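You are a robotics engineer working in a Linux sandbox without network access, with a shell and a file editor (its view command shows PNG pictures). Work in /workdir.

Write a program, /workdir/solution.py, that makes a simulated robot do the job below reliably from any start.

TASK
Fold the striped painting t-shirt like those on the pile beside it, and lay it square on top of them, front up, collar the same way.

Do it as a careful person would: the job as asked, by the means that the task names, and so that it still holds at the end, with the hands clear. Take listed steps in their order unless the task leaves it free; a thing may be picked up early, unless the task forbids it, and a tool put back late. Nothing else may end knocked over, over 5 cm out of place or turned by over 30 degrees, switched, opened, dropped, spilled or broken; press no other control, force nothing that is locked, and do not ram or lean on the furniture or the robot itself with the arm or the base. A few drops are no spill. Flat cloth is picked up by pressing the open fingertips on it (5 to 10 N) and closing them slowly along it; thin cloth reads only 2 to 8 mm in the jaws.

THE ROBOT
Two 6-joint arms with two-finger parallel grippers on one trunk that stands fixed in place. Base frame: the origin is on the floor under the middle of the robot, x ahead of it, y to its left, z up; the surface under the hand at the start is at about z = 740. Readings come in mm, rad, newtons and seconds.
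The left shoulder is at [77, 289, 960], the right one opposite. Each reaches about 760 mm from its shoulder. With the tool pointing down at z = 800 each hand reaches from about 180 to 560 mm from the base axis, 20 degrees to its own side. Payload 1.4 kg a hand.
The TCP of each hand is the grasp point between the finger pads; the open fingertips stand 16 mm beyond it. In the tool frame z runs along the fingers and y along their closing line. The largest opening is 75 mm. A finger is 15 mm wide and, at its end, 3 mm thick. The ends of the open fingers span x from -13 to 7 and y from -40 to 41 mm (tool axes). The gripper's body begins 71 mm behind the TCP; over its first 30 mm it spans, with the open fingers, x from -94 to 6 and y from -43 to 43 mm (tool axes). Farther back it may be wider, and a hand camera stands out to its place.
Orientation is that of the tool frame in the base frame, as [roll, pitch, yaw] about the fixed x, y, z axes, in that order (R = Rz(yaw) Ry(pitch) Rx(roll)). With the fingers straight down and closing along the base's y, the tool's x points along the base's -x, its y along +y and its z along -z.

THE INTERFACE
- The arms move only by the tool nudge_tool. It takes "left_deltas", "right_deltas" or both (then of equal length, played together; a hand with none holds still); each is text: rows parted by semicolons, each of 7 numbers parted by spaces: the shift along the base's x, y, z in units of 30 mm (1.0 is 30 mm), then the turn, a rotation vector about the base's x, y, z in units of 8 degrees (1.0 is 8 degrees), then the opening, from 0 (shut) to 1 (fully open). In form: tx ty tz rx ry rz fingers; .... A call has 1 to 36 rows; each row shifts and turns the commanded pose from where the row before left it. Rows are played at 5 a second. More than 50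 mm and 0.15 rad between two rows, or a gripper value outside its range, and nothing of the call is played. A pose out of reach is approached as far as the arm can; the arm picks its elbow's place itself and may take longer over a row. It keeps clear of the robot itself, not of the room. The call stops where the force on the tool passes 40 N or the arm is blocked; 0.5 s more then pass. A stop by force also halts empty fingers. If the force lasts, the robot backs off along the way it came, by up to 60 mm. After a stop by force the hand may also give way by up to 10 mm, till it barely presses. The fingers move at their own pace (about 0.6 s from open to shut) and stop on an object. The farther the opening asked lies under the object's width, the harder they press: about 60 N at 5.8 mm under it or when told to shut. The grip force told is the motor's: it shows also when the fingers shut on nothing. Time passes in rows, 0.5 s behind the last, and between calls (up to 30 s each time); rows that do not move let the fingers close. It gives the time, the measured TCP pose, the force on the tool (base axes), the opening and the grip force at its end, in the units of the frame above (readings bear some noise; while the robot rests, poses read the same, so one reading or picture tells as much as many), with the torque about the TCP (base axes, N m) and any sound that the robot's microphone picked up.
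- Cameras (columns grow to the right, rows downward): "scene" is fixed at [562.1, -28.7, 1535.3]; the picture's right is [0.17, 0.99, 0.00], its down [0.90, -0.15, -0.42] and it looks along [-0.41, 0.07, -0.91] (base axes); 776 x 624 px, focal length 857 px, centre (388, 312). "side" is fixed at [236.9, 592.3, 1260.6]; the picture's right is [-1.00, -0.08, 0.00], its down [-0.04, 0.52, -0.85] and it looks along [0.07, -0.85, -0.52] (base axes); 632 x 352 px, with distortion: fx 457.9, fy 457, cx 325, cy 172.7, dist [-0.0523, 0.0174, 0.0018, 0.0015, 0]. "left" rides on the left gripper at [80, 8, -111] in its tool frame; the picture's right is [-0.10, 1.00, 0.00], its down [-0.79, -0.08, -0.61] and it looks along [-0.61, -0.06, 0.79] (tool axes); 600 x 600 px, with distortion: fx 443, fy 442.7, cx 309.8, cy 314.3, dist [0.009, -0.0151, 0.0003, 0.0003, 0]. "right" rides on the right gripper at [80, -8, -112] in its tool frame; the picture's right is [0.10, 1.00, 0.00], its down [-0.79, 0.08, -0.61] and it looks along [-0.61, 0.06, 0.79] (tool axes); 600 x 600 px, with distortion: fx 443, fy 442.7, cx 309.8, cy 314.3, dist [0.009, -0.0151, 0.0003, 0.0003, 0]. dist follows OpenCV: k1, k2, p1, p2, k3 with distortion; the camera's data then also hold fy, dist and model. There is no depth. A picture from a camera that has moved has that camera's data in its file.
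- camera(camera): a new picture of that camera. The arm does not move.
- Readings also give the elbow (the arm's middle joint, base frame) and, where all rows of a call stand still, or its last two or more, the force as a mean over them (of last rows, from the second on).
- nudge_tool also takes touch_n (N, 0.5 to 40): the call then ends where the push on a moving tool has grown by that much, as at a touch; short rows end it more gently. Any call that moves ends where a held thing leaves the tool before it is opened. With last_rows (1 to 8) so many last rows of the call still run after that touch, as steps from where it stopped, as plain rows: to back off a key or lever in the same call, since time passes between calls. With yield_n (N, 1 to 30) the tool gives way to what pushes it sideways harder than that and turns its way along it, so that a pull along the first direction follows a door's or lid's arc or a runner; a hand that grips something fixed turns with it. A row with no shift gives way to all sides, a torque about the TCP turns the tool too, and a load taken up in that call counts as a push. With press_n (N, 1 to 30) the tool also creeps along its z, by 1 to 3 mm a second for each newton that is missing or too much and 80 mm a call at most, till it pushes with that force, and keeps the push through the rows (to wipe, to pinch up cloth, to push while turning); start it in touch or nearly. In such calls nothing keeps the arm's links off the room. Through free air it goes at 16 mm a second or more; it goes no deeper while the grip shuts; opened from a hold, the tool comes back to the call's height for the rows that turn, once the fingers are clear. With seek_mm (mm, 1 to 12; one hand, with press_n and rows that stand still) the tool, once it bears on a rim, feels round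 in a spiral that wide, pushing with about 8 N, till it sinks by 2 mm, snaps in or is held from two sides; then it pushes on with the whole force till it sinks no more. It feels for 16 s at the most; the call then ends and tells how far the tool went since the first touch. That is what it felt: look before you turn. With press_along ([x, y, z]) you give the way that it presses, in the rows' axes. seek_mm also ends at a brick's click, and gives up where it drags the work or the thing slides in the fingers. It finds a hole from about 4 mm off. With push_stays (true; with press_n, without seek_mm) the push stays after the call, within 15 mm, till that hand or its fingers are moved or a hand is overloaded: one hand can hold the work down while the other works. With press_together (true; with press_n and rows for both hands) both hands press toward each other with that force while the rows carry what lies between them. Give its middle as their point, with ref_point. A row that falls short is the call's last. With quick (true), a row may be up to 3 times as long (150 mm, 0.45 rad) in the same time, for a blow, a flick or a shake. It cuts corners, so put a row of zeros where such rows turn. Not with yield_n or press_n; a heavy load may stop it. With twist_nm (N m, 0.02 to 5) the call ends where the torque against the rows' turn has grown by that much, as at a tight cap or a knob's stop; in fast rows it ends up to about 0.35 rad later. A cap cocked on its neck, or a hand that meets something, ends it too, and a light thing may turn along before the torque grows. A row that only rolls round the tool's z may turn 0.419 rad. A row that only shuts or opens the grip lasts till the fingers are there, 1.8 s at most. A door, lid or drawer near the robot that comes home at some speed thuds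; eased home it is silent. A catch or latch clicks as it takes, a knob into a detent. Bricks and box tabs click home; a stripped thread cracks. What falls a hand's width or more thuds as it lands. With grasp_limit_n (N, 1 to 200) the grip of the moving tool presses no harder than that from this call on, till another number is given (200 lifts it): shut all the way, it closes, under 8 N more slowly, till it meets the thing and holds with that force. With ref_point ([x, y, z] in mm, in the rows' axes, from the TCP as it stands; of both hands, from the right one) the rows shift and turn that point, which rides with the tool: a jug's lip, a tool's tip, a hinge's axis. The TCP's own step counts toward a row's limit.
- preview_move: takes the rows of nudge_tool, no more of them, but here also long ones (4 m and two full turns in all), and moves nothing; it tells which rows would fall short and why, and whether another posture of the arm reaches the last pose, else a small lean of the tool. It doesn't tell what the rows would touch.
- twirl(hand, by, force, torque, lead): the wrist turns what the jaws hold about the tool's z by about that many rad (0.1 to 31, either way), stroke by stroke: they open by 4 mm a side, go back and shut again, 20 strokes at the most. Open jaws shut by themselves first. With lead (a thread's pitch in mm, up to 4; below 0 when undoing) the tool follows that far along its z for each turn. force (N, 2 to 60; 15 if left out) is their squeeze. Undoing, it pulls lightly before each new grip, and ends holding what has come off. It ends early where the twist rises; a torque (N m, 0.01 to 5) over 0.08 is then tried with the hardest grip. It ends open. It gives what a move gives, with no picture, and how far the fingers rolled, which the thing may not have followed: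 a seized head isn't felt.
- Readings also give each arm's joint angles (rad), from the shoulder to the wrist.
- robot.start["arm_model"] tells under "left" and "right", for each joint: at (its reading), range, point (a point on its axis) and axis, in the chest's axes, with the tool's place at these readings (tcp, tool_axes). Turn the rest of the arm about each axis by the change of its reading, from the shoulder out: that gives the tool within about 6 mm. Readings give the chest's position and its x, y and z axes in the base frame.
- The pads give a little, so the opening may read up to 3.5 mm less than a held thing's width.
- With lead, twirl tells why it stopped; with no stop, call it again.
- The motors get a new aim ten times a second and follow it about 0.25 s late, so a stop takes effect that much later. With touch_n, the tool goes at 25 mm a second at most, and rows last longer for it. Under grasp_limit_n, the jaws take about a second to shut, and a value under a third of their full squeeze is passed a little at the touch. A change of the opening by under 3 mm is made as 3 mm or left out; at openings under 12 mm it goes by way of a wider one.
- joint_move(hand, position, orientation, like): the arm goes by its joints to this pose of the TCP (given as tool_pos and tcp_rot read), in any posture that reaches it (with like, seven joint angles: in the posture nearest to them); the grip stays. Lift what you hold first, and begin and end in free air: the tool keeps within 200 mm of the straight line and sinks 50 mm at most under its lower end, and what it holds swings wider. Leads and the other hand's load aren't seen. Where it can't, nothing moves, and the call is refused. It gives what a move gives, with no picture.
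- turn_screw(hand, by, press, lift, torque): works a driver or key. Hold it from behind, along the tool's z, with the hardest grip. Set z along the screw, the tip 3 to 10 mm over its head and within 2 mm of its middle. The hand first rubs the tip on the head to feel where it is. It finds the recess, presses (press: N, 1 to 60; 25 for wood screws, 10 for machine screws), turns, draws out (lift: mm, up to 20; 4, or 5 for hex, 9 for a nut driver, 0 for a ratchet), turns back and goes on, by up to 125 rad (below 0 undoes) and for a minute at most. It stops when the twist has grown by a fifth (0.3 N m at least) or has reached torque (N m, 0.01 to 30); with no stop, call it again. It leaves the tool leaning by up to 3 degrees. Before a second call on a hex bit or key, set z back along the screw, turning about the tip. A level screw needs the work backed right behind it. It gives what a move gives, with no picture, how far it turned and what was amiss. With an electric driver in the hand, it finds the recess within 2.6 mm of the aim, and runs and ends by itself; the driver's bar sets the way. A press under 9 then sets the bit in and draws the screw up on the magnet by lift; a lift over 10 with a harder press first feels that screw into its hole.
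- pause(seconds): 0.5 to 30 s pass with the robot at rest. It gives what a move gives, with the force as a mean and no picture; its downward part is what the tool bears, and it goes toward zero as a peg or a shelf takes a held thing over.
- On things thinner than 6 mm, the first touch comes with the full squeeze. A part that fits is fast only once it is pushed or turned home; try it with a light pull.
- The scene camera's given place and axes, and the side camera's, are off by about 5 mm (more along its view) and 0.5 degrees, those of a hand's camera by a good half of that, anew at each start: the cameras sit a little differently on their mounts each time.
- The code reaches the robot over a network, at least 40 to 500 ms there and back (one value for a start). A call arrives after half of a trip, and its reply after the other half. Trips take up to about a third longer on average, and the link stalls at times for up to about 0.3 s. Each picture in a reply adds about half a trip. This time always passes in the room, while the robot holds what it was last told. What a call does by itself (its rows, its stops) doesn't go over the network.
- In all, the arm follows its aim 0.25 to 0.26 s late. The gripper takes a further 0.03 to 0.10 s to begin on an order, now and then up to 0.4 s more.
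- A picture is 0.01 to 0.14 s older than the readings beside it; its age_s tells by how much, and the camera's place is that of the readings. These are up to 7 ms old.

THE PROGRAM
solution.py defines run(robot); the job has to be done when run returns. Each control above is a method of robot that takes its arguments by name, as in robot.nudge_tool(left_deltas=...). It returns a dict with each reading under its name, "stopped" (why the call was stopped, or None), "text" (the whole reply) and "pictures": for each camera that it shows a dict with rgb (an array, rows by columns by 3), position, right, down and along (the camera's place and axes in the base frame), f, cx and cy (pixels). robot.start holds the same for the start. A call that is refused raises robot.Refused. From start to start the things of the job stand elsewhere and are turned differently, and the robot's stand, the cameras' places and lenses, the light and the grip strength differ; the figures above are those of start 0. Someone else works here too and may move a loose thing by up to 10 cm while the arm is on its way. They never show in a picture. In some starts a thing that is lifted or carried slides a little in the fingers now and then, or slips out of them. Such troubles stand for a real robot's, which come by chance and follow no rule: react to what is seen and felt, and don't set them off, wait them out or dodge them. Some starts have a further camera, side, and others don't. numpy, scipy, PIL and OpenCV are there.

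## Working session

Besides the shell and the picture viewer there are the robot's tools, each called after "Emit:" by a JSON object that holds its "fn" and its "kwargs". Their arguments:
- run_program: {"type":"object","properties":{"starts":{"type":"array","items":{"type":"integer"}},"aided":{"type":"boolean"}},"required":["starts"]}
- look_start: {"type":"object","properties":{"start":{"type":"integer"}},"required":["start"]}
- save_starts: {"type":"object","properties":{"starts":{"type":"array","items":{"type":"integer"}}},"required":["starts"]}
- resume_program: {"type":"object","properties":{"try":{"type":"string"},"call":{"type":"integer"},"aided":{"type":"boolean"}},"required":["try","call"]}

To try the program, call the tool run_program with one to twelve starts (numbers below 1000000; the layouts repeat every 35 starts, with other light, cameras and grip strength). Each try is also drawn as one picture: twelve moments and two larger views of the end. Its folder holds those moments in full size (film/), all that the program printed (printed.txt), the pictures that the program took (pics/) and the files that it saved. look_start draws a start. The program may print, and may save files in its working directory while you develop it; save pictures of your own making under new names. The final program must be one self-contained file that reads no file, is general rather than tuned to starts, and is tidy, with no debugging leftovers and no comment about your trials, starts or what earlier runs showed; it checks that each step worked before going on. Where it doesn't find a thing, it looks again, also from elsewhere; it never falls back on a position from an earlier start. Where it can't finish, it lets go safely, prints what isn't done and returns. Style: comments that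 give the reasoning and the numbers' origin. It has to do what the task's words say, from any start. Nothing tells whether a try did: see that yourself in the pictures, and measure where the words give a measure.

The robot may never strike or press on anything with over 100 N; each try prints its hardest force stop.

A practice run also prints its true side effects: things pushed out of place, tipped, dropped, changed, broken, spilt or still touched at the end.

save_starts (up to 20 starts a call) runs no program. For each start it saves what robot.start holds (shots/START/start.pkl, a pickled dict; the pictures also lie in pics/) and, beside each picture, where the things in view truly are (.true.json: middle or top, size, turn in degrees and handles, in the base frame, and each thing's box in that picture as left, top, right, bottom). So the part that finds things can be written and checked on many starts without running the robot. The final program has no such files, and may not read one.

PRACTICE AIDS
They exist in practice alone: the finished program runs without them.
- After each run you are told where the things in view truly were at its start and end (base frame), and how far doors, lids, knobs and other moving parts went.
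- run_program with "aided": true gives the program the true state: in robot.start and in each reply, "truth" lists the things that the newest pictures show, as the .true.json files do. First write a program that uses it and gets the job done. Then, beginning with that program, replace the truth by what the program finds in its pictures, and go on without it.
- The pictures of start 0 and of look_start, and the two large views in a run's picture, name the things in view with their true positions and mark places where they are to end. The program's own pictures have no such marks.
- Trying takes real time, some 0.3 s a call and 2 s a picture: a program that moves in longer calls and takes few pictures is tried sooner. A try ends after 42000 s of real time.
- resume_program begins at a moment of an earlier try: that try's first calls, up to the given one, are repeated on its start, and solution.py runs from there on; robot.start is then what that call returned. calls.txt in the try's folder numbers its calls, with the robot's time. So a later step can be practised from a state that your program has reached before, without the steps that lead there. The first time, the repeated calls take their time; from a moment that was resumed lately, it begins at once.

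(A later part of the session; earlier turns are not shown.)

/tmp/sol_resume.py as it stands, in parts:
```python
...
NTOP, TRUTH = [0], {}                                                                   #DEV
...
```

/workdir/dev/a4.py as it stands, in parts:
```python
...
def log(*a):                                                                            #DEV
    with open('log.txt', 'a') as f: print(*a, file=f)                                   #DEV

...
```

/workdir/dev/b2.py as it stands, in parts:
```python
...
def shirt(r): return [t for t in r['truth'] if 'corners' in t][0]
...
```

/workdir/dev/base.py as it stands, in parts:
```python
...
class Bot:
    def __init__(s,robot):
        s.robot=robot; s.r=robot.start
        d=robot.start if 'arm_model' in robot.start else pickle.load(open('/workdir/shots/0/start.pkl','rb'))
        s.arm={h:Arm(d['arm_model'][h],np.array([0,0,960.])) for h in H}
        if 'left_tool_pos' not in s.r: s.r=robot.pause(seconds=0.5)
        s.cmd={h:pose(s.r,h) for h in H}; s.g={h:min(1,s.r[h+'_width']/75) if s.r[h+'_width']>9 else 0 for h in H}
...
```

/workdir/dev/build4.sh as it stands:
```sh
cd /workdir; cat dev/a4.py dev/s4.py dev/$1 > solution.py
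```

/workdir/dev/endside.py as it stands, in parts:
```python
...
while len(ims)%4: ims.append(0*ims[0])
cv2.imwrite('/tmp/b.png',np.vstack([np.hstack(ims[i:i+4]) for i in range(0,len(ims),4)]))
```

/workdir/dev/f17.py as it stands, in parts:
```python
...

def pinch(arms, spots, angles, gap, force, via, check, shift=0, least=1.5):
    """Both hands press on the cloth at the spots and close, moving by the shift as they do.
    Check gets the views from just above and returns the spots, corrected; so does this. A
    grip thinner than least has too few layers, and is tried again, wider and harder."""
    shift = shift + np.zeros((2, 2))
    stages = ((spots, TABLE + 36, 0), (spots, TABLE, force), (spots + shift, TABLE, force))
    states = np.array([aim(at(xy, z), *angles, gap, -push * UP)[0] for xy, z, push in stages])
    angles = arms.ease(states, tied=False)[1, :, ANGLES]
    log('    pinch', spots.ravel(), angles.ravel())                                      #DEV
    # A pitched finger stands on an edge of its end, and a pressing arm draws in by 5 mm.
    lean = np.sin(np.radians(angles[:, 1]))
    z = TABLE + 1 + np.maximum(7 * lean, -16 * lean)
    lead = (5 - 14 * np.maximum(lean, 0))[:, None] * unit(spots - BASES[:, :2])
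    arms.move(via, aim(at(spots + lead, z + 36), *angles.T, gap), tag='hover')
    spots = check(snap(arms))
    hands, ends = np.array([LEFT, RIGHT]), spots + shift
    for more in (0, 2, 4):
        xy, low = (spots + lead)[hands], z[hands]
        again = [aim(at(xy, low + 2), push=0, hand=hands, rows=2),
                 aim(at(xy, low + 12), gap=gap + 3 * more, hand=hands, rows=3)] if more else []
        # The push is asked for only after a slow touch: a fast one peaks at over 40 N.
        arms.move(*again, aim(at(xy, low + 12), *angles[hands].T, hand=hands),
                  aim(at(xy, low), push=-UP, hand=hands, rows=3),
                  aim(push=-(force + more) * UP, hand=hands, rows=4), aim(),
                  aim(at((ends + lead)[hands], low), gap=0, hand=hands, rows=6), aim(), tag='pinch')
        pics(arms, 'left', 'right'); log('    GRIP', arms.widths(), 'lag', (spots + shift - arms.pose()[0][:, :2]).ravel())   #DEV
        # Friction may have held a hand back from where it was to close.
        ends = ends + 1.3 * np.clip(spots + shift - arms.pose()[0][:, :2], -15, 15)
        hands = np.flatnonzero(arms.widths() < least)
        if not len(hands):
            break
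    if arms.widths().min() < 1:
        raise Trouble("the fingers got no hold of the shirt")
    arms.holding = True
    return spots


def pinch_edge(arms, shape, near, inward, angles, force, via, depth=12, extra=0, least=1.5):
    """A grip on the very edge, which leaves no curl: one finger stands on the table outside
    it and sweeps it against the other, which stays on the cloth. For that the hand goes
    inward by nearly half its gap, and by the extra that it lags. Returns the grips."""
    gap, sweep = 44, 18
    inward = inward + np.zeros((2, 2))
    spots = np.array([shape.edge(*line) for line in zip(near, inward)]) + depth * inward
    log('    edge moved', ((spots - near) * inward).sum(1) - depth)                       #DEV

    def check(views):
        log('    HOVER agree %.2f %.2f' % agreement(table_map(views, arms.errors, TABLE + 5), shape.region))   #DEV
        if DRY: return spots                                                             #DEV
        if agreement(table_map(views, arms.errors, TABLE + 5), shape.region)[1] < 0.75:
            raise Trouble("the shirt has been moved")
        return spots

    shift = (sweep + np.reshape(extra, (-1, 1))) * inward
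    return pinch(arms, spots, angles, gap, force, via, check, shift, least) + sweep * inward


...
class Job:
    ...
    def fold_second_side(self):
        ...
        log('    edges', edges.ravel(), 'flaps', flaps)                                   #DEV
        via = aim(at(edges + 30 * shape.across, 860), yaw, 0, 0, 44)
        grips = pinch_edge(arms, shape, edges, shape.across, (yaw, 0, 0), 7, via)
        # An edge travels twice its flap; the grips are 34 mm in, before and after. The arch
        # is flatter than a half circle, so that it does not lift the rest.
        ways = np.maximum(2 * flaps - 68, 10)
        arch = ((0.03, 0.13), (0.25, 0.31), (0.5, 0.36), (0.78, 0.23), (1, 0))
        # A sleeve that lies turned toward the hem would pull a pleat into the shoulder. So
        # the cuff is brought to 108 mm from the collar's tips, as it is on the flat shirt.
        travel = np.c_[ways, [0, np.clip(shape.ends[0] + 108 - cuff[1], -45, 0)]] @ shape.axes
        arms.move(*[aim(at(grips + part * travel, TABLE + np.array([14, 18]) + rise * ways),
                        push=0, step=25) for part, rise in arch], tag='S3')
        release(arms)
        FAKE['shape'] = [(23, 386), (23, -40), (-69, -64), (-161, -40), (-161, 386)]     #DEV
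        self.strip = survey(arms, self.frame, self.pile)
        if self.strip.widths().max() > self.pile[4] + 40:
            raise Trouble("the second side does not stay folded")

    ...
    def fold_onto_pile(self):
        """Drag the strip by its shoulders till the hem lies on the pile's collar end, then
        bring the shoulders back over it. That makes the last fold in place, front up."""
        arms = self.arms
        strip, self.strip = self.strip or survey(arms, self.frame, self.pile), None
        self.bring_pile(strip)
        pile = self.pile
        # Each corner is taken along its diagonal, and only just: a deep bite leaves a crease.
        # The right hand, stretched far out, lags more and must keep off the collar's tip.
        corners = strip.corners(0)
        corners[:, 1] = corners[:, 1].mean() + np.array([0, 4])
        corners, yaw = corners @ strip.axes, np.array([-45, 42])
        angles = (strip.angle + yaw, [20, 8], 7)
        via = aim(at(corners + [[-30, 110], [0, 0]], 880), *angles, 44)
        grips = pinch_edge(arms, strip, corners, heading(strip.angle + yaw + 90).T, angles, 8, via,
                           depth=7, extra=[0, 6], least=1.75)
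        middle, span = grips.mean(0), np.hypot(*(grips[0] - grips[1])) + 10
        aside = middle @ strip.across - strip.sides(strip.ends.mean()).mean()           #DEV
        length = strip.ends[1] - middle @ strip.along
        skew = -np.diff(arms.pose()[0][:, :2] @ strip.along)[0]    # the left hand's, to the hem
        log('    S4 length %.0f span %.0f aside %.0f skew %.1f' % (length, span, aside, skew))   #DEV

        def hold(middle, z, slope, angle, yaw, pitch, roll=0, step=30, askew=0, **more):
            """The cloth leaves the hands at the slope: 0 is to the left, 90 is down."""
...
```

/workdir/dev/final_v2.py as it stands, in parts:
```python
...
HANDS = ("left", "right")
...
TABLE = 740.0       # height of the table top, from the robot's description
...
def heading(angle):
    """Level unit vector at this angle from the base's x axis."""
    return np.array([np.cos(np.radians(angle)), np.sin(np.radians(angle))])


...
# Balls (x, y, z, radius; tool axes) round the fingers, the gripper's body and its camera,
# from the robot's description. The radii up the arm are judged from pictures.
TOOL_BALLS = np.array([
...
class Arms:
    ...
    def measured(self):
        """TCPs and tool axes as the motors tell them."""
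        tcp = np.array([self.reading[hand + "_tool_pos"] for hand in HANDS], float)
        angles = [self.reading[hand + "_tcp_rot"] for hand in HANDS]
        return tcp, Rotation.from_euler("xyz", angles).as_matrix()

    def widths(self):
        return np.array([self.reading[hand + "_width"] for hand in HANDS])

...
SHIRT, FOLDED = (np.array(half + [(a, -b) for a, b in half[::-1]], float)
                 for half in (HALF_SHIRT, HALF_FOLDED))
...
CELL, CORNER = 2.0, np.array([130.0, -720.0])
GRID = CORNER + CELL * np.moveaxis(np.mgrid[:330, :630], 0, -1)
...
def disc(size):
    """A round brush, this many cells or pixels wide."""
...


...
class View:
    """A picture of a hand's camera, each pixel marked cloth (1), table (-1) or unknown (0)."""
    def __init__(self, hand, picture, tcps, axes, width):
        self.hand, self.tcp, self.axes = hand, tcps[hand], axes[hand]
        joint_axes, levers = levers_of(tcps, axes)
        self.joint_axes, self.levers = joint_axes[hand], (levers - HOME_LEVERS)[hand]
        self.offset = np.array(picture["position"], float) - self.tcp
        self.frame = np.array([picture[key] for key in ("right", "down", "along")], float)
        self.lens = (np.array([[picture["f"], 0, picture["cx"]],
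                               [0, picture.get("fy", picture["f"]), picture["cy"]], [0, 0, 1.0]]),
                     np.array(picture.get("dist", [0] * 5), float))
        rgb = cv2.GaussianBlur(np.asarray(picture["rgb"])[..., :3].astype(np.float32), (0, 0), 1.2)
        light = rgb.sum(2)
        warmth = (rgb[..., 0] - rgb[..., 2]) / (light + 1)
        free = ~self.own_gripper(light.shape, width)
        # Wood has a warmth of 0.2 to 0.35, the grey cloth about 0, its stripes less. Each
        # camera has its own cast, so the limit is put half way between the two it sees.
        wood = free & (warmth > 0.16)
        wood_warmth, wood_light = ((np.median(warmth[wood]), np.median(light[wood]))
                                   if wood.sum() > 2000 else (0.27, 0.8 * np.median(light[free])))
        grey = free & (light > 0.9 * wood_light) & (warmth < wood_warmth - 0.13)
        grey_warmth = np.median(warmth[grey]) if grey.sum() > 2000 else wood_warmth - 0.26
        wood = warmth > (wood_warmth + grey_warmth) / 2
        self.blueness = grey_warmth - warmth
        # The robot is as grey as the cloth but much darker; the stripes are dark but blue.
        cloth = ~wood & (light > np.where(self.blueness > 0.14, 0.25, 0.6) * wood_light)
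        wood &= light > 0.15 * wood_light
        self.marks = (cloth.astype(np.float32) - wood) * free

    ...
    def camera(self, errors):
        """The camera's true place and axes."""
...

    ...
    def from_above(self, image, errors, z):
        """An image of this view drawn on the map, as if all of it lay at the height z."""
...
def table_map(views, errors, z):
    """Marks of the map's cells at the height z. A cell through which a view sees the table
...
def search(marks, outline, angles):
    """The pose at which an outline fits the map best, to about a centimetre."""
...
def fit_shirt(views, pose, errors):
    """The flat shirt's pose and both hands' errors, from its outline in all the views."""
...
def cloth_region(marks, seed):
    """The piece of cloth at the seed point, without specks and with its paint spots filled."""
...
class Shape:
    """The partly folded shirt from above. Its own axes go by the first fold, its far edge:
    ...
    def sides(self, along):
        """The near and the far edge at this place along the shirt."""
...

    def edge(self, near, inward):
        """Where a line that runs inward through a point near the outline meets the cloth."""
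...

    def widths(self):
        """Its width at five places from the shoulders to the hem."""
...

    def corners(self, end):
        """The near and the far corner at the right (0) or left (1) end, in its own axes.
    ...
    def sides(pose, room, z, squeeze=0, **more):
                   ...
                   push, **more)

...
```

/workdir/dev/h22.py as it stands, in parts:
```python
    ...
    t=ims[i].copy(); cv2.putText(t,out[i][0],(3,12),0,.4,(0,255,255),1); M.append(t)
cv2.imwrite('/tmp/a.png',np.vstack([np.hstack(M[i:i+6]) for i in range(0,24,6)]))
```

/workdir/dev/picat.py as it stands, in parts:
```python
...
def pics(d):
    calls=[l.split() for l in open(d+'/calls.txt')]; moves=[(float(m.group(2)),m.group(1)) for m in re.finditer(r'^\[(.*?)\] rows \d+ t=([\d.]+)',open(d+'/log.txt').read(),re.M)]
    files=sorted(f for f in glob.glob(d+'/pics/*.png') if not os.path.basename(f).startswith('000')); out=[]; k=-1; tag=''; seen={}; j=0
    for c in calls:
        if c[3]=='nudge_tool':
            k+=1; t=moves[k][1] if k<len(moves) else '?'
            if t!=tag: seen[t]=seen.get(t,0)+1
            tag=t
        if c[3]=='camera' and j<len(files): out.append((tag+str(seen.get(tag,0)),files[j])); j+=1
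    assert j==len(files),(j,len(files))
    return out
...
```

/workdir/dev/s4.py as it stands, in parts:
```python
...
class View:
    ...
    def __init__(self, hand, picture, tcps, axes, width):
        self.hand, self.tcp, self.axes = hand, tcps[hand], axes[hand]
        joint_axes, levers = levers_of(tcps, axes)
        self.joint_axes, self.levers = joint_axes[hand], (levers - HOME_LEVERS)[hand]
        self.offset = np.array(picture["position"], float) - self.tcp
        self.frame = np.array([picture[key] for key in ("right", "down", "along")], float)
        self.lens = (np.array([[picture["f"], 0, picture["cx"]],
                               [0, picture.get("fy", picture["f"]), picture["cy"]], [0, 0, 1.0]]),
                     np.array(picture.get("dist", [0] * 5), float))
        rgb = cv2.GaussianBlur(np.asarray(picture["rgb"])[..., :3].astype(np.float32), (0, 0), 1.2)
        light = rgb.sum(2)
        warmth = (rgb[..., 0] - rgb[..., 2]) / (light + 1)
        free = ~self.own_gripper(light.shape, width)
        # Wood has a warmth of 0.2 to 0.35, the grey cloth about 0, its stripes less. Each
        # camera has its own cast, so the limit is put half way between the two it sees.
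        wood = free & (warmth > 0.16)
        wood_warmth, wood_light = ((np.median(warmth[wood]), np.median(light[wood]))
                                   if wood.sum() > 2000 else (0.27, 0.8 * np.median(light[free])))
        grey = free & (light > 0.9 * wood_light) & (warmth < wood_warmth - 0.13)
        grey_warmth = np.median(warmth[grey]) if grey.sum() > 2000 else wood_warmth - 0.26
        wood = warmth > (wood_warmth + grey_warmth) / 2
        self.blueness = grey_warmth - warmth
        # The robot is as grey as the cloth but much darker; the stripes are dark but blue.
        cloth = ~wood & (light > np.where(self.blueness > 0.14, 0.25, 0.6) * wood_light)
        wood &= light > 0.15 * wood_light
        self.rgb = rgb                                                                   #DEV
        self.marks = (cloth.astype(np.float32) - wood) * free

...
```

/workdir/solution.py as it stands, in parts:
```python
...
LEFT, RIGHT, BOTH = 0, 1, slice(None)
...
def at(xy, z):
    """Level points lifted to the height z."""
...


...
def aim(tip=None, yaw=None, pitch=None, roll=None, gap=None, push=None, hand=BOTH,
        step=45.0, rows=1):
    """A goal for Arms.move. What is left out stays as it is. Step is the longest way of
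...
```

```bash
cd /workdir; cat > dev/rebuild.py <<'EOF'
"""rebuild.py RUNDIRS: surveys of a tidy run from its pictures -> /tmp/a.png, /tmp/b.png"""
import sys,glob,json,cv2,numpy as np,re,pickle,os
src=open('/workdir/dev/final_v2.py').read().replace("        self.marks = (cloth","        self.rgb = rgb\n        self.marks = (cloth")
ns={}; exec(src,ns); globals().update({k:v for k,v in ns.items() if not k.startswith('__')})
np.set_printoptions(suppress=True,precision=1,linewidth=200)
S0=pickle.load(open('/workdir/shots/0/start.pkl','rb'))
def mount(d,h):
    s=pickle.load(open('/workdir/shots/%d/start.pkl'%(int(d.split('start')[-1])%35),'rb')); n=HANDS[h]; p=s['pictures'][n]
    R=Rotation.from_euler('xyz',s[n+'_tcp_rot']).as_matrix()
    return (np.array(p['position'])-s[n+'_tool_pos'])@R, np.array([p[k] for k in('right','down','along')])@R
def view(f,w=75):
    h=int('right' in f[-10:]); j=json.load(open(f[:-4]+'.json')); off,fr=mount(f.split('/pics')[0],h)
    F=np.array([j[k] for k in('right','down','along')]); R=Rotation.from_matrix(F.T@fr).as_matrix(); tcp=np.array(j['position'])-R@off
    j['rgb']=cv2.imread(f)[...,::-1]; return View(h,j,np.array([tcp,tcp]),np.array([R,R]),w)
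def top(views,errors,z):
    W=np.array([v.from_above(cv2.erode(np.float32(v.marks!=0),disc(3))+.002,errors,z) for v in views]); W=W/np.array([1+(np.linalg.norm(GRID-v.camera(errors)[0][:2],axis=2)/200)**6 for v in views])
    return np.uint8(np.clip((np.array([v.from_above(v.rgb,errors,z) for v in views])*W[...,None]).sum(0)/(W.sum(0)[...,None]+1e-12),0,255))[...,::-1]
def draw(im,shape,x0,x1,y0,y1,marks,label,sc=1.5):
    X,Y=np.meshgrid(x1-np.arange(int((x1-x0)*sc))/sc,y1-np.arange(int((y1-y0)*sc))/sc,indexing='ij'); P=(np.dstack([X,Y])@shape.axes-CORNER)/CELL
    t=cv2.remap(im,np.float32(P[...,1]),np.float32(P[...,0]),cv2.INTER_CUBIC)
    for p,c in marks: cv2.circle(t,(int((y1-p[1])*sc),int((x1-p[0])*sc)),3,c,-1)
    cv2.putText(t,label,(3,14),0,.5,(0,255,255),1); return t
A=[];B=[]
for d in sys.argv[1:]:
    F=sorted(f for f in glob.glob(d+'/pics/*.png') if not f.split('/')[-1].startswith('000'))
    groups=[]; # left+right pairs
    for i,f in enumerate(F):
        if f.endswith('left.png'): groups.append((f,F[i+1]))
    z=[json.load(open(g[0][:-4]+'.json'))['position'][2] for g in groups]
    tips=[view(g[0]).tcp[2] for g in groups]; hov=[i for i,t in enumerate(tips) if t<830]
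    cal=[view(f) for g in groups[hov[0]-3:hov[0]] for f in g]; E=np.zeros((2,12))
    pose=search(table_map(cal[:2],E,TABLE+2),SHIRT,range(-180,180,6)); pose,E=fit_shirt(cal,*fit_shirt(cal,pose,E)); pose,E=fit_shirt(cal+[view(f,46) for f in groups[hov[0]]],pose,E)
    out=[]
    for k in (hov[-2],hov[-1]):
        vs=[view(f,w) for g,w in zip(groups[k-2:k],(0,75)) for f in g]; m=table_map(vs,E,TABLE+7); m[GRID[...,1]<-200]=-1
        out.append((Shape(cloth_region(m,np.array([510,170.])),-13),top(vs,E,TABLE+8)))
    (s,im),(t,im2)=out
    o=s.points@[-1,-.25]; cuff=s.points[o>o.max()-3].mean(0); far=s.sides(s.ends.mean())[1]
    A.append(draw(im,s,far-350,far+15,s.ends[0]-15,s.ends[0]+270,[(cuff,(0,0,255))],d[-3:],1.1))
    c=t.corners(0); c0=c.copy(); c[:,1]=c[:,1].mean()+np.array([0,4]); inw=heading(t.angle+np.array([-45,42])+90).T
    e=np.array([t.edge(p,i) for p,i in zip(c@t.axes,inw)]); far2=t.sides(t.ends.mean())[1]
    g=(e+25*inw)@t.axes.T; e=e@t.axes.T
    print(d[-3:],'cuff',cuff-[far,s.ends[0]],'hemw %.0f'%s.widths()[-1],'| cornersY',c0[:,1]-t.ends[0],'moved',np.linalg.norm(e-c,axis=1),'widths',t.widths(),'near',[int(far2-t.sides(t.ends[0]+y)[0]) for y in (25,35,45,60,80,100)])
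    B.append(draw(im2,t,far2-205,far2+15,t.ends[0]-15,t.ends[0]+220,[(p,(0,0,255)) for p in c]+[(p,(0,255,0)) for p in e]+[(p,(255,0,255)) for p in g],d[-3:],2))
for L,f,n in ((A,'/tmp/a.png',6),(B,'/tmp/b.png',4)):
    h=min(i.shape[0] for i in L); w=min(i.shape[1] for i in L); L=[i[:h,:w] for i in L]
    while len(L)%n: L.append(0*L[0])
    cv2.imwrite(f,np.vstack([np.hstack(L[i:i+n]) for i in range(0,len(L),n)]))
EOF
python3 dev/rebuild.py runs/034_*
```

```text
327 cuff [-329.8  106.2] hemw 243 | cornersY [15.4 15.1] moved [7. 8.] widths [174.8 174.3 175.6 176.3 170.9] near [173, 174, 174, 175, 175, 175]
328 cuff [-326.7  128.5] hemw 239 | cornersY [23.6 16.2] moved [13.  7.] widths [188.8 180.  182.8 184.9 179.6] near [185, 187, 187, 186, 182, 180]
329 cuff [-328.6  106.8] hemw 240 | cornersY [17.3 13.9] moved [9. 8.] widths [178.3 174.2 176.6 178.3 169.7] near [176, 178, 178, 177, 176, 175]
330 cuff [-328.4  108. ] hemw 249 | cornersY [18.4 15.2] moved [10.  8.] widths [181.6 179.1 179.9 183.5 181.6] near [180, 182, 182, 181, 179, 180]
331 cuff [-327.5  137.3] hemw 250 | cornersY [15.5 15.8] moved [10.  6.] widths [176.8 168.6 166.8 171.4 172. ] near [172, 174, 175, 175, 173, 171]
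332 cuff [-329.2  106.1] hemw 238 | cornersY [18.  20.2] moved [ 6. 11.] widths [179.2 174.9 175.3 179.2 167.5] near [176, 176, 176, 174, 173, 173]
333 cuff [-333.3  136.9] hemw 241 | cornersY [28.3 19.7] moved [12.  5.] widths [190.9 177.9 177.2 174.2 168.8] near [186, 190, 191, 191, 187, 184]
334 cuff [-325.9  128.4] hemw 248 | cornersY [24.4 17.9] moved [14.  3.] widths [184.8 174.6 177.5 177.5 169.8] near [180, 185, 185, 185, 184, 182]
335 cuff [-331.5  113.5] hemw 248 | cornersY [20.1 17. ] moved [10.  9.] widths [185.  181.9 184.7 184.7 178.2] near [182, 184, 184, 184, 182, 182]
336 cuff [-324.2  126.2] hemw 249 | cornersY [19.8 17.2] moved [9. 7.] widths [180.1 171.  171.8 173.  173.7] near [178, 179, 179, 178, 175, 174]
337 cuff [-324.9  119.7] hemw 232 | cornersY [26.  12.3] moved [15.  3.] widths [180.9 173.6 177.  180.9 184.4] near [174, 179, 180, 180, 177, 176]
338 cuff [-323.5  110.7] hemw 248 | cornersY [16.6 13.5] moved [9. 7.] widths [175.6 173.4 170.6 176.  173.8] near [173, 174, 174, 173, 172, 172]
```

View /tmp/a.png

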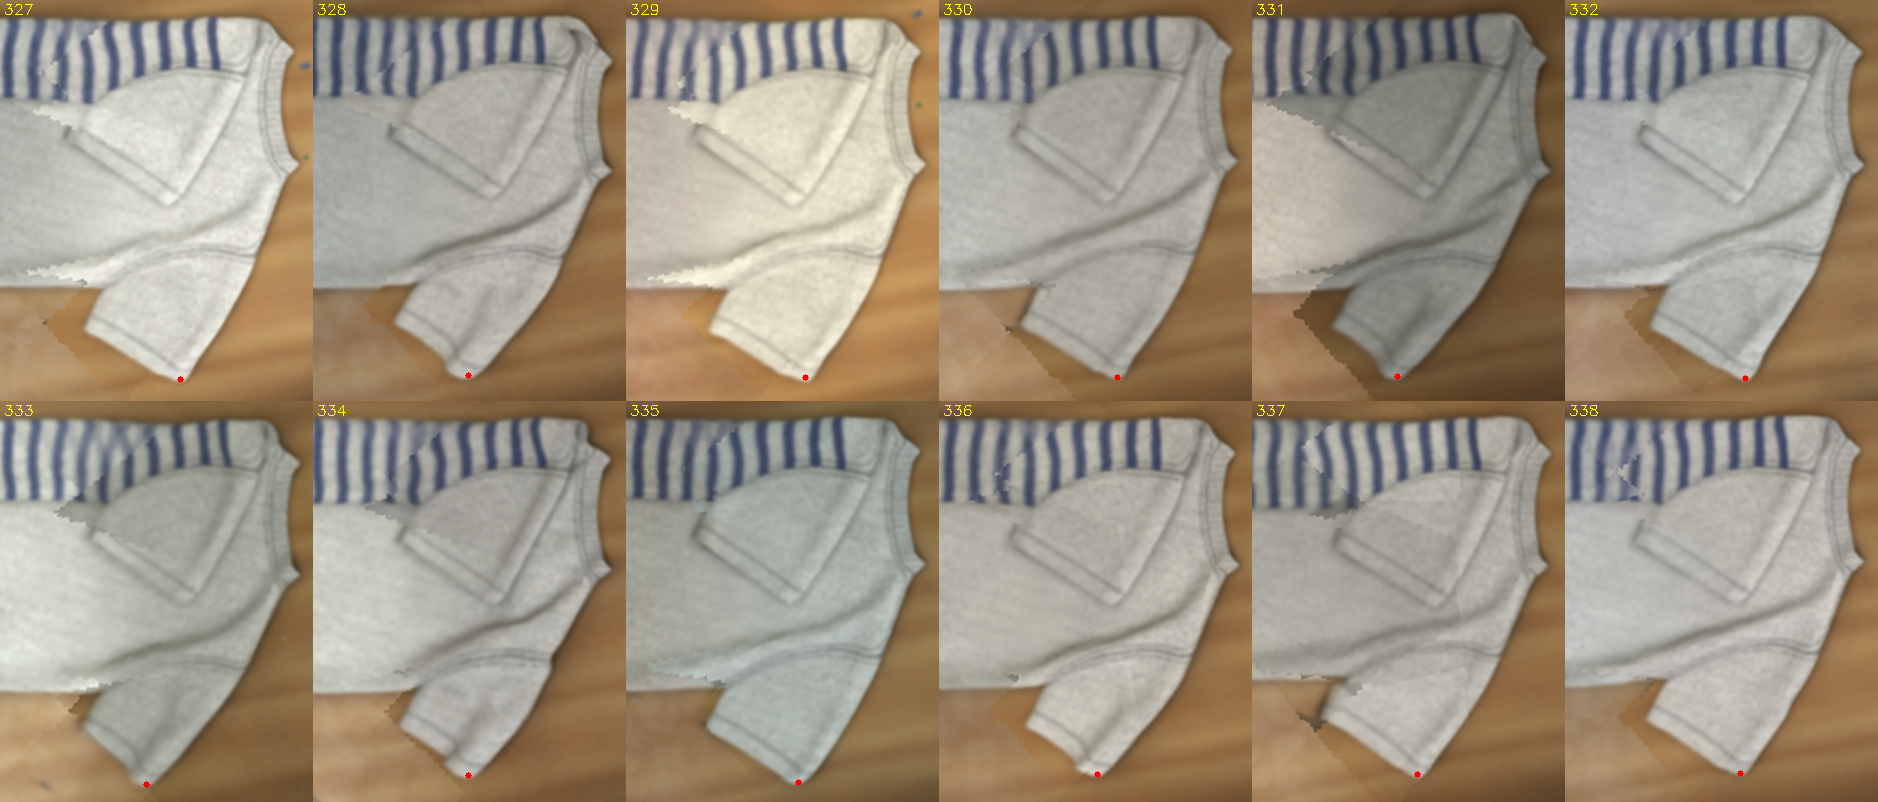

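View /tmp/b.png

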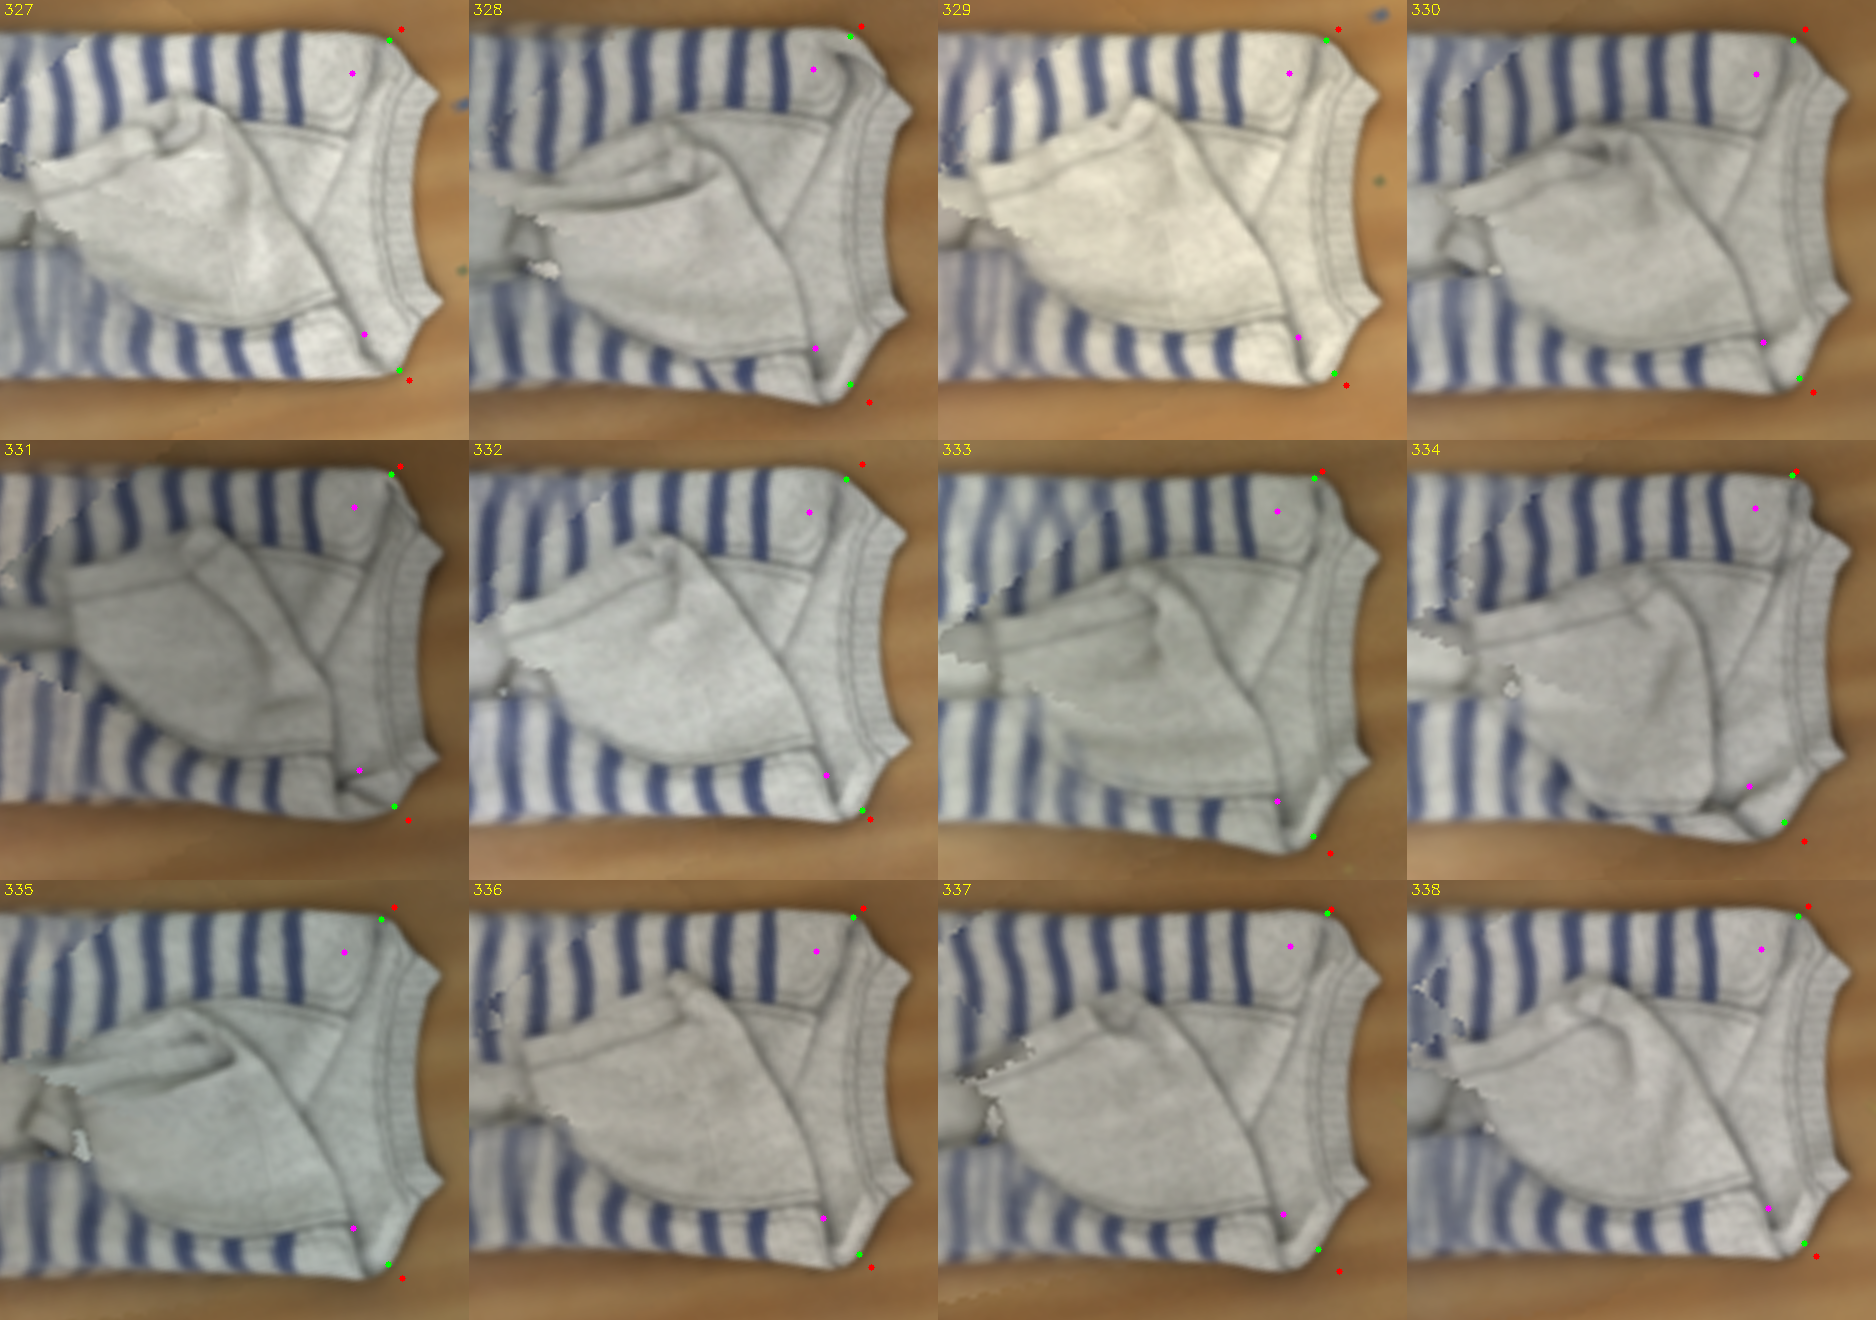

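```bash
cd /workdir; cat > dev/h26.py <<'EOF'
import glob,re,numpy as np,sys
num=lambda s:[float(x) for x in re.findall(r'-?\d+\.?\d*',s)]
rows=[];names=[]
for d in sorted(sum([glob.glob(p) for p in sys.argv[1:]],[])):
    try:
        L=open(d+'/log.txt').read().split('\n')
        k=[i for i,l in enumerate(L) if l.startswith('    S4 length')][-1]
        p=[i for i,l in enumerate(L[:k]) if l.startswith('    pinch')][-1]
        G=[num(l) for l in L[p:k] if l.startswith('    GRIP')]
        nxt=lambda key:[l for l in L[k:] if l.startswith(key)][0]
        up=num(nxt('    TRUTH done t up')); sh=np.array(num(nxt('    TRUTH done hirt')))
        a=np.radians(up[3]+89); ax=np.array([[np.cos(a),np.sin(a)],[-np.sin(a),np.cos(a)]])
        SH=[num(l) for l in L[:k] if l.startswith('    SHAPE')]; e=num([l for l in L if l.startswith('    edges')][-1])
        S=SH[-2]; a=np.radians(S[0]); cy=np.array([-np.sin(a),np.cos(a)])@e[2:4]-S[1]; T=SH[-1]
        rows.append([G[0][0],G[-1][0],len(G),cy,T[-5]-T[-4],T[-5],T[4]-T[1],G[0][2],G[0][3],(ax@(sh[12:14]-sh[:2]))[1],sh[14],sh[2],(ax@(sh[15:17]-up[:2]))[0],sh[17]]); names.append(d[5:8]+' '+d[-3:])
    except Exception as e: pass
R=np.array(rows); cols='w0 w n cuffY dwid wid0 nearY lagx lagy sleeveB sleeveZ midz neckA neckZ'.split(); print(len(R),'    ',' '.join('%6s'%c for c in cols))
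for i in np.argsort(R[:,0]):
    if R[i,0]<2.9 or R[i,0]>5 or R[i,2]>1 or len(R)<25: print(names[i],' '.join('%6.1f'%x if j<2 else '%6.0f'%x for j,x in enumerate(R[i])))
print('dwid vs cuffY',np.polyfit(R[:,3]-108,R[:,4],1),np.corrcoef(R[:,3],R[:,4])[0,1],'w0 vs cuffY',np.corrcoef(R[:,3],R[:,0])[0,1],'sleeve vs cuffY',np.corrcoef(R[:,3],R[:,9])[0,1])
for lo,hi in((0,2.55),(2.55,3),(3,4),(4,9)):
    m=(R[:,1]>=lo)&(R[:,1]<hi); print(lo,hi,m.sum(),'sleeve mean %.0f, >58: %d'%(R[m,9].mean(),(R[m,9]>58).sum()),'neck %.0f sd %.0f'%(R[m,12].mean(),R[m,12].std()))
EOF
python3 dev/h26.py 'runs/02[2348]_*' 'runs/03[01]_*'; python3 dev/h26.py 'runs/01[789]_*' 'runs/020_*' | tail -40
```

```text
72          w0      w      n  cuffY   dwid   wid0  nearY   lagx   lagy sleeveB sleeveZ   midz  neckA  neckZ
030 229    1.9    1.9      1    144     15    187     25      6      8     19    793    795     83    798
031 506    2.0    2.0      2    115      6    176     20      4      8     51    800    795     80    787
030 184    2.2    2.2      1    114      8    184     20      7      7     66    793    792     92    784
023 237    2.2    2.2      1    117      7    181     21      6      7     10    788    794    105    790
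031 229    2.2    2.2      1    144     14    183     27     10      7    101    766    795     97    798
028 316    2.3    2.3      1    138      6    177     14     10      8     60    767    787    131    781
030 316    2.3    2.3      1    111      7    181     16      6      6     68    791    794    100    790
023 287    2.3    2.3      1    136      2    181     26      9      5    100    756    793    112    798
024 284    2.5    2.5      1    145      7    166      5      8      7     79    791    794    116    783
022 239    2.5    2.5      1    109      3    182     17      4      5     23    792    794    101    790
022 319    2.5    2.5      1    142      9    179     26      9      6     51    790    794     94    794
028 184    2.6    2.6      1    114      6    181     18      6      6     25    790    794     84    796
023 241    2.6    2.6      1    104      2    175     17      6      3     48    791    796    106    786
023 280    2.7    2.7      1    110      3    182     21      2      7     13    786    794     86    792
028 287    2.7    2.7      1    109     -0    180     18      4      3    -12    786    794    115    782
030 323    2.8    2.8      1    119      2    177     17      4      4     32    794    794    106    795
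022 237    2.9    2.9      3    112      1    177     17      6      4     13    791    795     96    788
024 233    3.2    3.2      2    108     -9    158      8      6      3     -7    794    794    113    794
028 233    5.1    5.1      1    110      1    175     19      6      4     49    797    796    103    797
023 233    5.1    5.1      1    138      6    178     24      5      4     54    790    794    113    780
024 209    5.3    5.3      1    133      8    167      2      7      6     19    790    796    110    797
030 233    5.3    5.3      1    129     12    188     27      3      2      4    792    794    105    783
022 323    5.3    5.3      1    127      4    184     22      5      5     14    790    794    108    784
024 287    5.5    5.5      1    135      7    172     13      3      7      2    795    794    120    789
023 284    5.7    5.7      1    123      6    187     24      4      4     20    790    794     87    788
031 503    6.1    6.1      1    131     10    186     24      4      4     37    791    794    110    783
030 209    6.2    6.2      1    108      2    179     20      3      5      5    790    794    113    779
022 302    6.4    6.4      1    135      4    180     26      0      2     19    786    795     94    794
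dwid vs cuffY [0.20109378 2.47865261] 0.6253249754149826 w0 vs cuffY 0.12236307339998242 sleeve vs cuffY 0.26774849878079393
0 2.55 11 sleeve mean 57, >58: 6 neck 101 sd 14
2.55 3 9 sleeve mean 23, >58: 0 neck 94 sd 24
3 4 37 sleeve mean 21, >58: 2 neck 105 sd 14
4 9 15 sleeve mean 21, >58: 1 neck 101 sd 20
48          w0      w      n  cuffY   dwid   wid0  nearY   lagx   lagy sleeveB sleeveZ   midz  neckA  neckZ
018 226    2.3    2.3      1    116      5    178     17      4      6     83    784    793    119    769
017 206    2.4    2.4      1    113     -1    174     13      7      5    101    772    793     88    783
018 224    2.4    2.4      1    114      5    180     16      7      4     34    790    796    105    783
019 256    2.4    2.4      1    113     -3    173     16      5      4     51    790    795    100    787
019 235    2.5    2.5      2    103      7    178     20      4      8     32    790    795    107    794
019 237    2.5    2.5      1    111      4    183     25     10      5     27    791    795    100    786
018 213    2.5    2.5      1    120      7    184     20      3      6     86    782    794    120    781
017 184    2.6    2.6      1    121      1    182     19      5      5     52    790    795    103    788
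017 193    2.6    2.6      1    129     11    186     24      4      5     34    790    794     97    787
018 211    2.7    2.7      1    121      3    180     19      3      5      9    786    794    113    782
019 248    2.7    2.7      1    126      0    184     22      4      4     54    791    794    118    772
018 221    2.8    2.8      1    123      5    180     18      4      5     96    763    793    116    780
019 243    2.8    2.8      1    107      7    189     20      3      8      0    786    794    115    781
018 214    2.9    2.9      2    116     -2    169     13      5      6     66    797    795    111    782
017 195    5.3    5.3      1    104      0    184     19      8      4     14    795    795    102    789
017 196    5.5    5.5      1    110     -3    162      2      3      4     68    793    796     97    787
dwid vs cuffY [0.06187325 1.2409534 ] 0.21047782670829374 w0 vs cuffY -0.022502472051194957 sleeve vs cuffY 0.016624003729506842
0 2.55 7 sleeve mean 59, >58: 3 neck 106 sd 11
2.55 3 10 sleeve mean 42, >58: 3 neck 109 sd 8
3 4 24 sleeve mean 25, >58: 4 neck 105 sd 14
4 9 7 sleeve mean 37, >58: 1 neck 98 sd 7
```

```bash
cd /workdir; cat > dev/h27.py <<'EOF'
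import glob,re,numpy as np,sys
num=lambda s:[float(x) for x in re.findall(r'-?\d+\.?\d*',s)]
np.set_printoptions(suppress=True,precision=2,linewidth=200)
rows=[];G=[]
for d in sorted(sum([glob.glob(p) for p in sys.argv[1:]],[])):
    try:
        L=open(d+'/log.txt').read().split('\n')
        k=[i for i,l in enumerate(L) if l.startswith('    S4 length')][-1]
        last=lambda key:[l for l in L[:k] if l.startswith(key)][-1]
        nxt=lambda key:[l for l in L[k:] if l.startswith(key)][0]
        g=np.array(num(last('    GRIP'))); p=np.array(num(last('    pinch'))); S=num(last('    SHAPE')); pile=np.array(num(last('    PILE'))[:5])
        a=np.radians(S[0]); al=np.array([-np.sin(a),np.cos(a)])
        b=(p[:4].reshape(2,2)-g[2:6].reshape(2,2))@al-S[1]+[18*.707,24*.743]; plan=p[:4].reshape(2,2)@al-S[1]+[18*.707,18*.743]
        sh=np.array(num(nxt('    TRUTH done hirt'))); a=np.radians(pile[2]); u=np.array([np.cos(a),np.sin(a)])
        neck=(sh[15:17]-pile[:2])@u; hem=((sh[3:5]+sh[6:8])/2-pile[:2])@u
        if neck>60 and sh[2]>790: rows.append([*b,*plan,g[0],g[1],neck,hem,(sh[:2]-pile[:2])@u]); G.append(d[5:8])
    except Exception as e: pass
R=np.array(rows); G=np.array(G); print(len(R),R.mean(0),R.std(0))
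for g in set(G): R[G==g,6:]-=R[G==g,6:].mean(0)
for j,n in ((6,'neck'),(7,'hem'),(8,'mid')):
    for nm,X in (('bite',R[:,:2].mean(1)[:,None]),('bites',R[:,:2]),('plan',R[:,2:4].mean(1)[:,None]),('w',np.minimum(R[:,4:6],3.5)),('all',np.c_[R[:,:2],np.minimum(R[:,4:6],3.5)])):
        X=X-X.mean(0); c=np.linalg.lstsq(X,R[:,j],rcond=None)[0]; print(n,nm,c,'sd %.1f -> %.1f'%(R[:,j].std(),(R[:,j]-X@c).std()))
EOF
python3 dev/h27.py 'runs/02[238]_*' 'runs/03[01]_*'
```

```text
56 [ 39.14  43.5   44.59  46.82   3.46   2.82 105.22  88.26  -1.54] [4.28 3.55 3.95 2.89 1.06 0.74 9.05 9.17 6.45]
neck bite [0.42] sd 9.0 -> 8.8
neck bites [ 0.51 -0.19] sd 9.0 -> 8.7
neck plan [0.35] sd 9.0 -> 8.9
neck w [6.44 3.88] sd 9.0 -> 8.1
neck all [ 0.29 -0.15  5.43  4.18] sd 9.0 -> 8.0
hem bite [0.44] sd 9.1 -> 9.0
hem bites [0.34 0.06] sd 9.1 -> 9.0
hem plan [0.82] sd 9.1 -> 8.7
hem w [-5.57  0.43] sd 9.1 -> 8.7
hem all [ 0.71 -0.32 -7.94  1.06] sd 9.1 -> 8.4
mid bite [0.67] sd 6.3 -> 5.9
mid bites [ 0.66 -0.09] sd 6.3 -> 5.7
mid plan [0.73] sd 6.3 -> 5.8
mid w [2.   3.51] sd 6.3 -> 5.9
mid all [ 0.71 -0.29 -0.33  4.08] sd 6.3 -> 5.4
```

```bash
cd /workdir; cp dev/f17.py dev/f18.py; python3 - <<'EOF'
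s=open('dev/f18.py').read()
def rep(a,b):
    global s
    assert s.count(a)==1,a
    s=s.replace(a,b)
rep('''def pinch(arms, spots, angles, gap, force, via, check, shift=0, least=1.5):
    """Both hands press on the cloth at the spots and close, moving by the shift as they do.
    Check gets the views from just above and returns the spots, corrected; so does this. A
    grip thinner than least has too few layers, and is tried again, wider and harder."""
''','''def pinch(arms, spots, angles, gap, force, via, check, shift=0, least=1.5, creep=0):
    """Both hands press on the cloth at the spots and close, moving by the shift as they do.
    Check gets the views from just above and returns the spots, corrected; so does this. A
    grip thinner than least has too few layers. It is tried again, wider, harder, and farther
    on by the creep."""
''')
rep('''    hands, ends = np.array([LEFT, RIGHT]), spots + shift
    for more in (0, 2, 4):
        xy, low = (spots + lead)[hands], z[hands]
''','''    hands, travel = np.array([LEFT, RIGHT]), shift
    for more in (0, 2, 4):
        spots[hands] += creep if more else 0
        xy, low = (spots + lead)[hands], z[hands]
''')
rep("aim(at((ends + lead)[hands], low), gap=0","aim(at(xy + travel[hands], low), gap=0")
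rep("        ends = ends + 1.3 * np.clip(","        travel = travel + 1.3 * np.clip(")
rep("def pinch_edge(arms, shape, near, inward, angles, force, via, depth=12, extra=0, least=1.5):","def pinch_edge(arms, shape, near, inward, angles, force, via, depth=12, extra=0, **retry):")
rep("check, shift, least) + sweep","check, shift, **retry) + sweep")
rep('''        # the cuff is brought to 108 mm from the collar's tips, as it is on the flat shirt.
        travel = np.c_[ways, [0, np.clip(shape.ends[0] + 108 - cuff[1], -45, 0)]] @ shape.axes
''','''        # the cuff is brought to 108 mm from the collar's tips, as it is on the flat shirt.
        # Turned so, the sleeve reaches farther across, by its slope of 0.55.
        turn = np.array([0, np.clip(cuff[1] - shape.ends[0] - 108, 0, 45)])
        travel = np.c_[ways + 0.55 * turn, -turn] @ shape.axes
''')
rep('''        # The right hand, stretched far out, lags more and must keep off the collar's tip.
        corners = strip.corners(0)
        corners[:, 1] = corners[:, 1].mean() + np.array([0, 4])
''','''        # The right hand, stretched far out, lags more and must keep off the collar's tip.
        # The left one reads 3 mm or more with the upper flap in it; without, that flap would
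        # swing open and leave its sleeve hanging down the pile. It lies nearer the hem.
        corners = strip.corners(0)
        corners[:, 1] = corners[:, 1].mean() + np.array([3, 4])
''')
rep("depth=7, extra=[0, 6], least=1.75)","depth=7, extra=[0, 6], least=[2.7, 1.75], creep=7 * strip.along)")
open('dev/f18.py','w').write(s)
EOF
bash dev/build4.sh f18.py; sed -i 's/least=\[2.7, 1.75\]/least=[3.9 if SID in (333, 284, 239) else 2.7, 1.75]/' solution.py; python3 dev/dry3.py 2,239 '!!|FAILED|TROUBLE|GRIP' 2>/dev/null | cut -c1-200; cp solution.py /tmp/keep.py; sed -i 's/least=\[3.9 if/least=[4.9 if/' solution.py;  python3 dev/dry3.py 239 '!!|FAILED|TROUBLE|GRIP|\.\. pinch|S4 len' 2>/dev/null | cut -c1-200; cp /tmp/keep.py solution.py
```

```text
2 time 220 cpu 9.4
    GRIP [4 4] lag [-3.1 -1.8 28.9 10.9]
    GRIP [4 4] lag [12.6  3.9  3.9  6.2]
    GRIP [4 4] lag [ 20.6 -18.2  22.6  13.6]
239 time 240 cpu 10.4
    GRIP [4 4] lag [-1.  -8.5 35.3 20.4]
    GRIP [4 4] lag [12.6  4.   3.9  6.2]
    GRIP [4 4] lag [ 20.6 -18.2  22.6  13.6]
239 time 250 cpu 10.8
.. pinch slack/stand/table/gap [23. 17. 47. 20.] spare 0 of 16 end [ 220. -108.  747.    3.  -23.   -0.  568.   -7.  744.   25.   29.    0.]
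    GRIP [4 4] lag [-1.  -8.5 35.3 20.4]
.. pinch slack/stand/table/gap [  9.  47.  78. 100.] spare 0 of 16 end [ 432.  399.  741. -103.    0.    0.  271.  102.  741.   77.    0.    0.]
    GRIP [4 4] lag [12.6  4.   3.9  6.2]
.. pinch slack/stand/table/gap [ 10. 110.  75.  36.] spare 0 of 16 end [394.  -1. 743. -58.  20.   7. 536. -29. 743.  29.  18.   7.]
    GRIP [4 4] lag [ 20.6 -18.2  22.6  13.6]
.. pinch slack/stand/table/gap [ 14. 108.  75.  17.] spare 0 of 21 end [415. -14. 743. -58.  20.   7. 536. -29. 743.  29.  18.   7.]
    GRIP [4 4] lag [ 7.2 -3.6 22.6 13.6]
.. pinch slack/stand/table/gap [ 14. 106.  75.  18.] spare 0 of 21 end [426. -12. 743. -58.  20.   7. 536. -29. 743.  29.  18.   7.]
    GRIP [4 4] lag [ 4.  -3.2 22.6 13.6]
    S4 length 402 span 159 aside 1 skew 29.6
```

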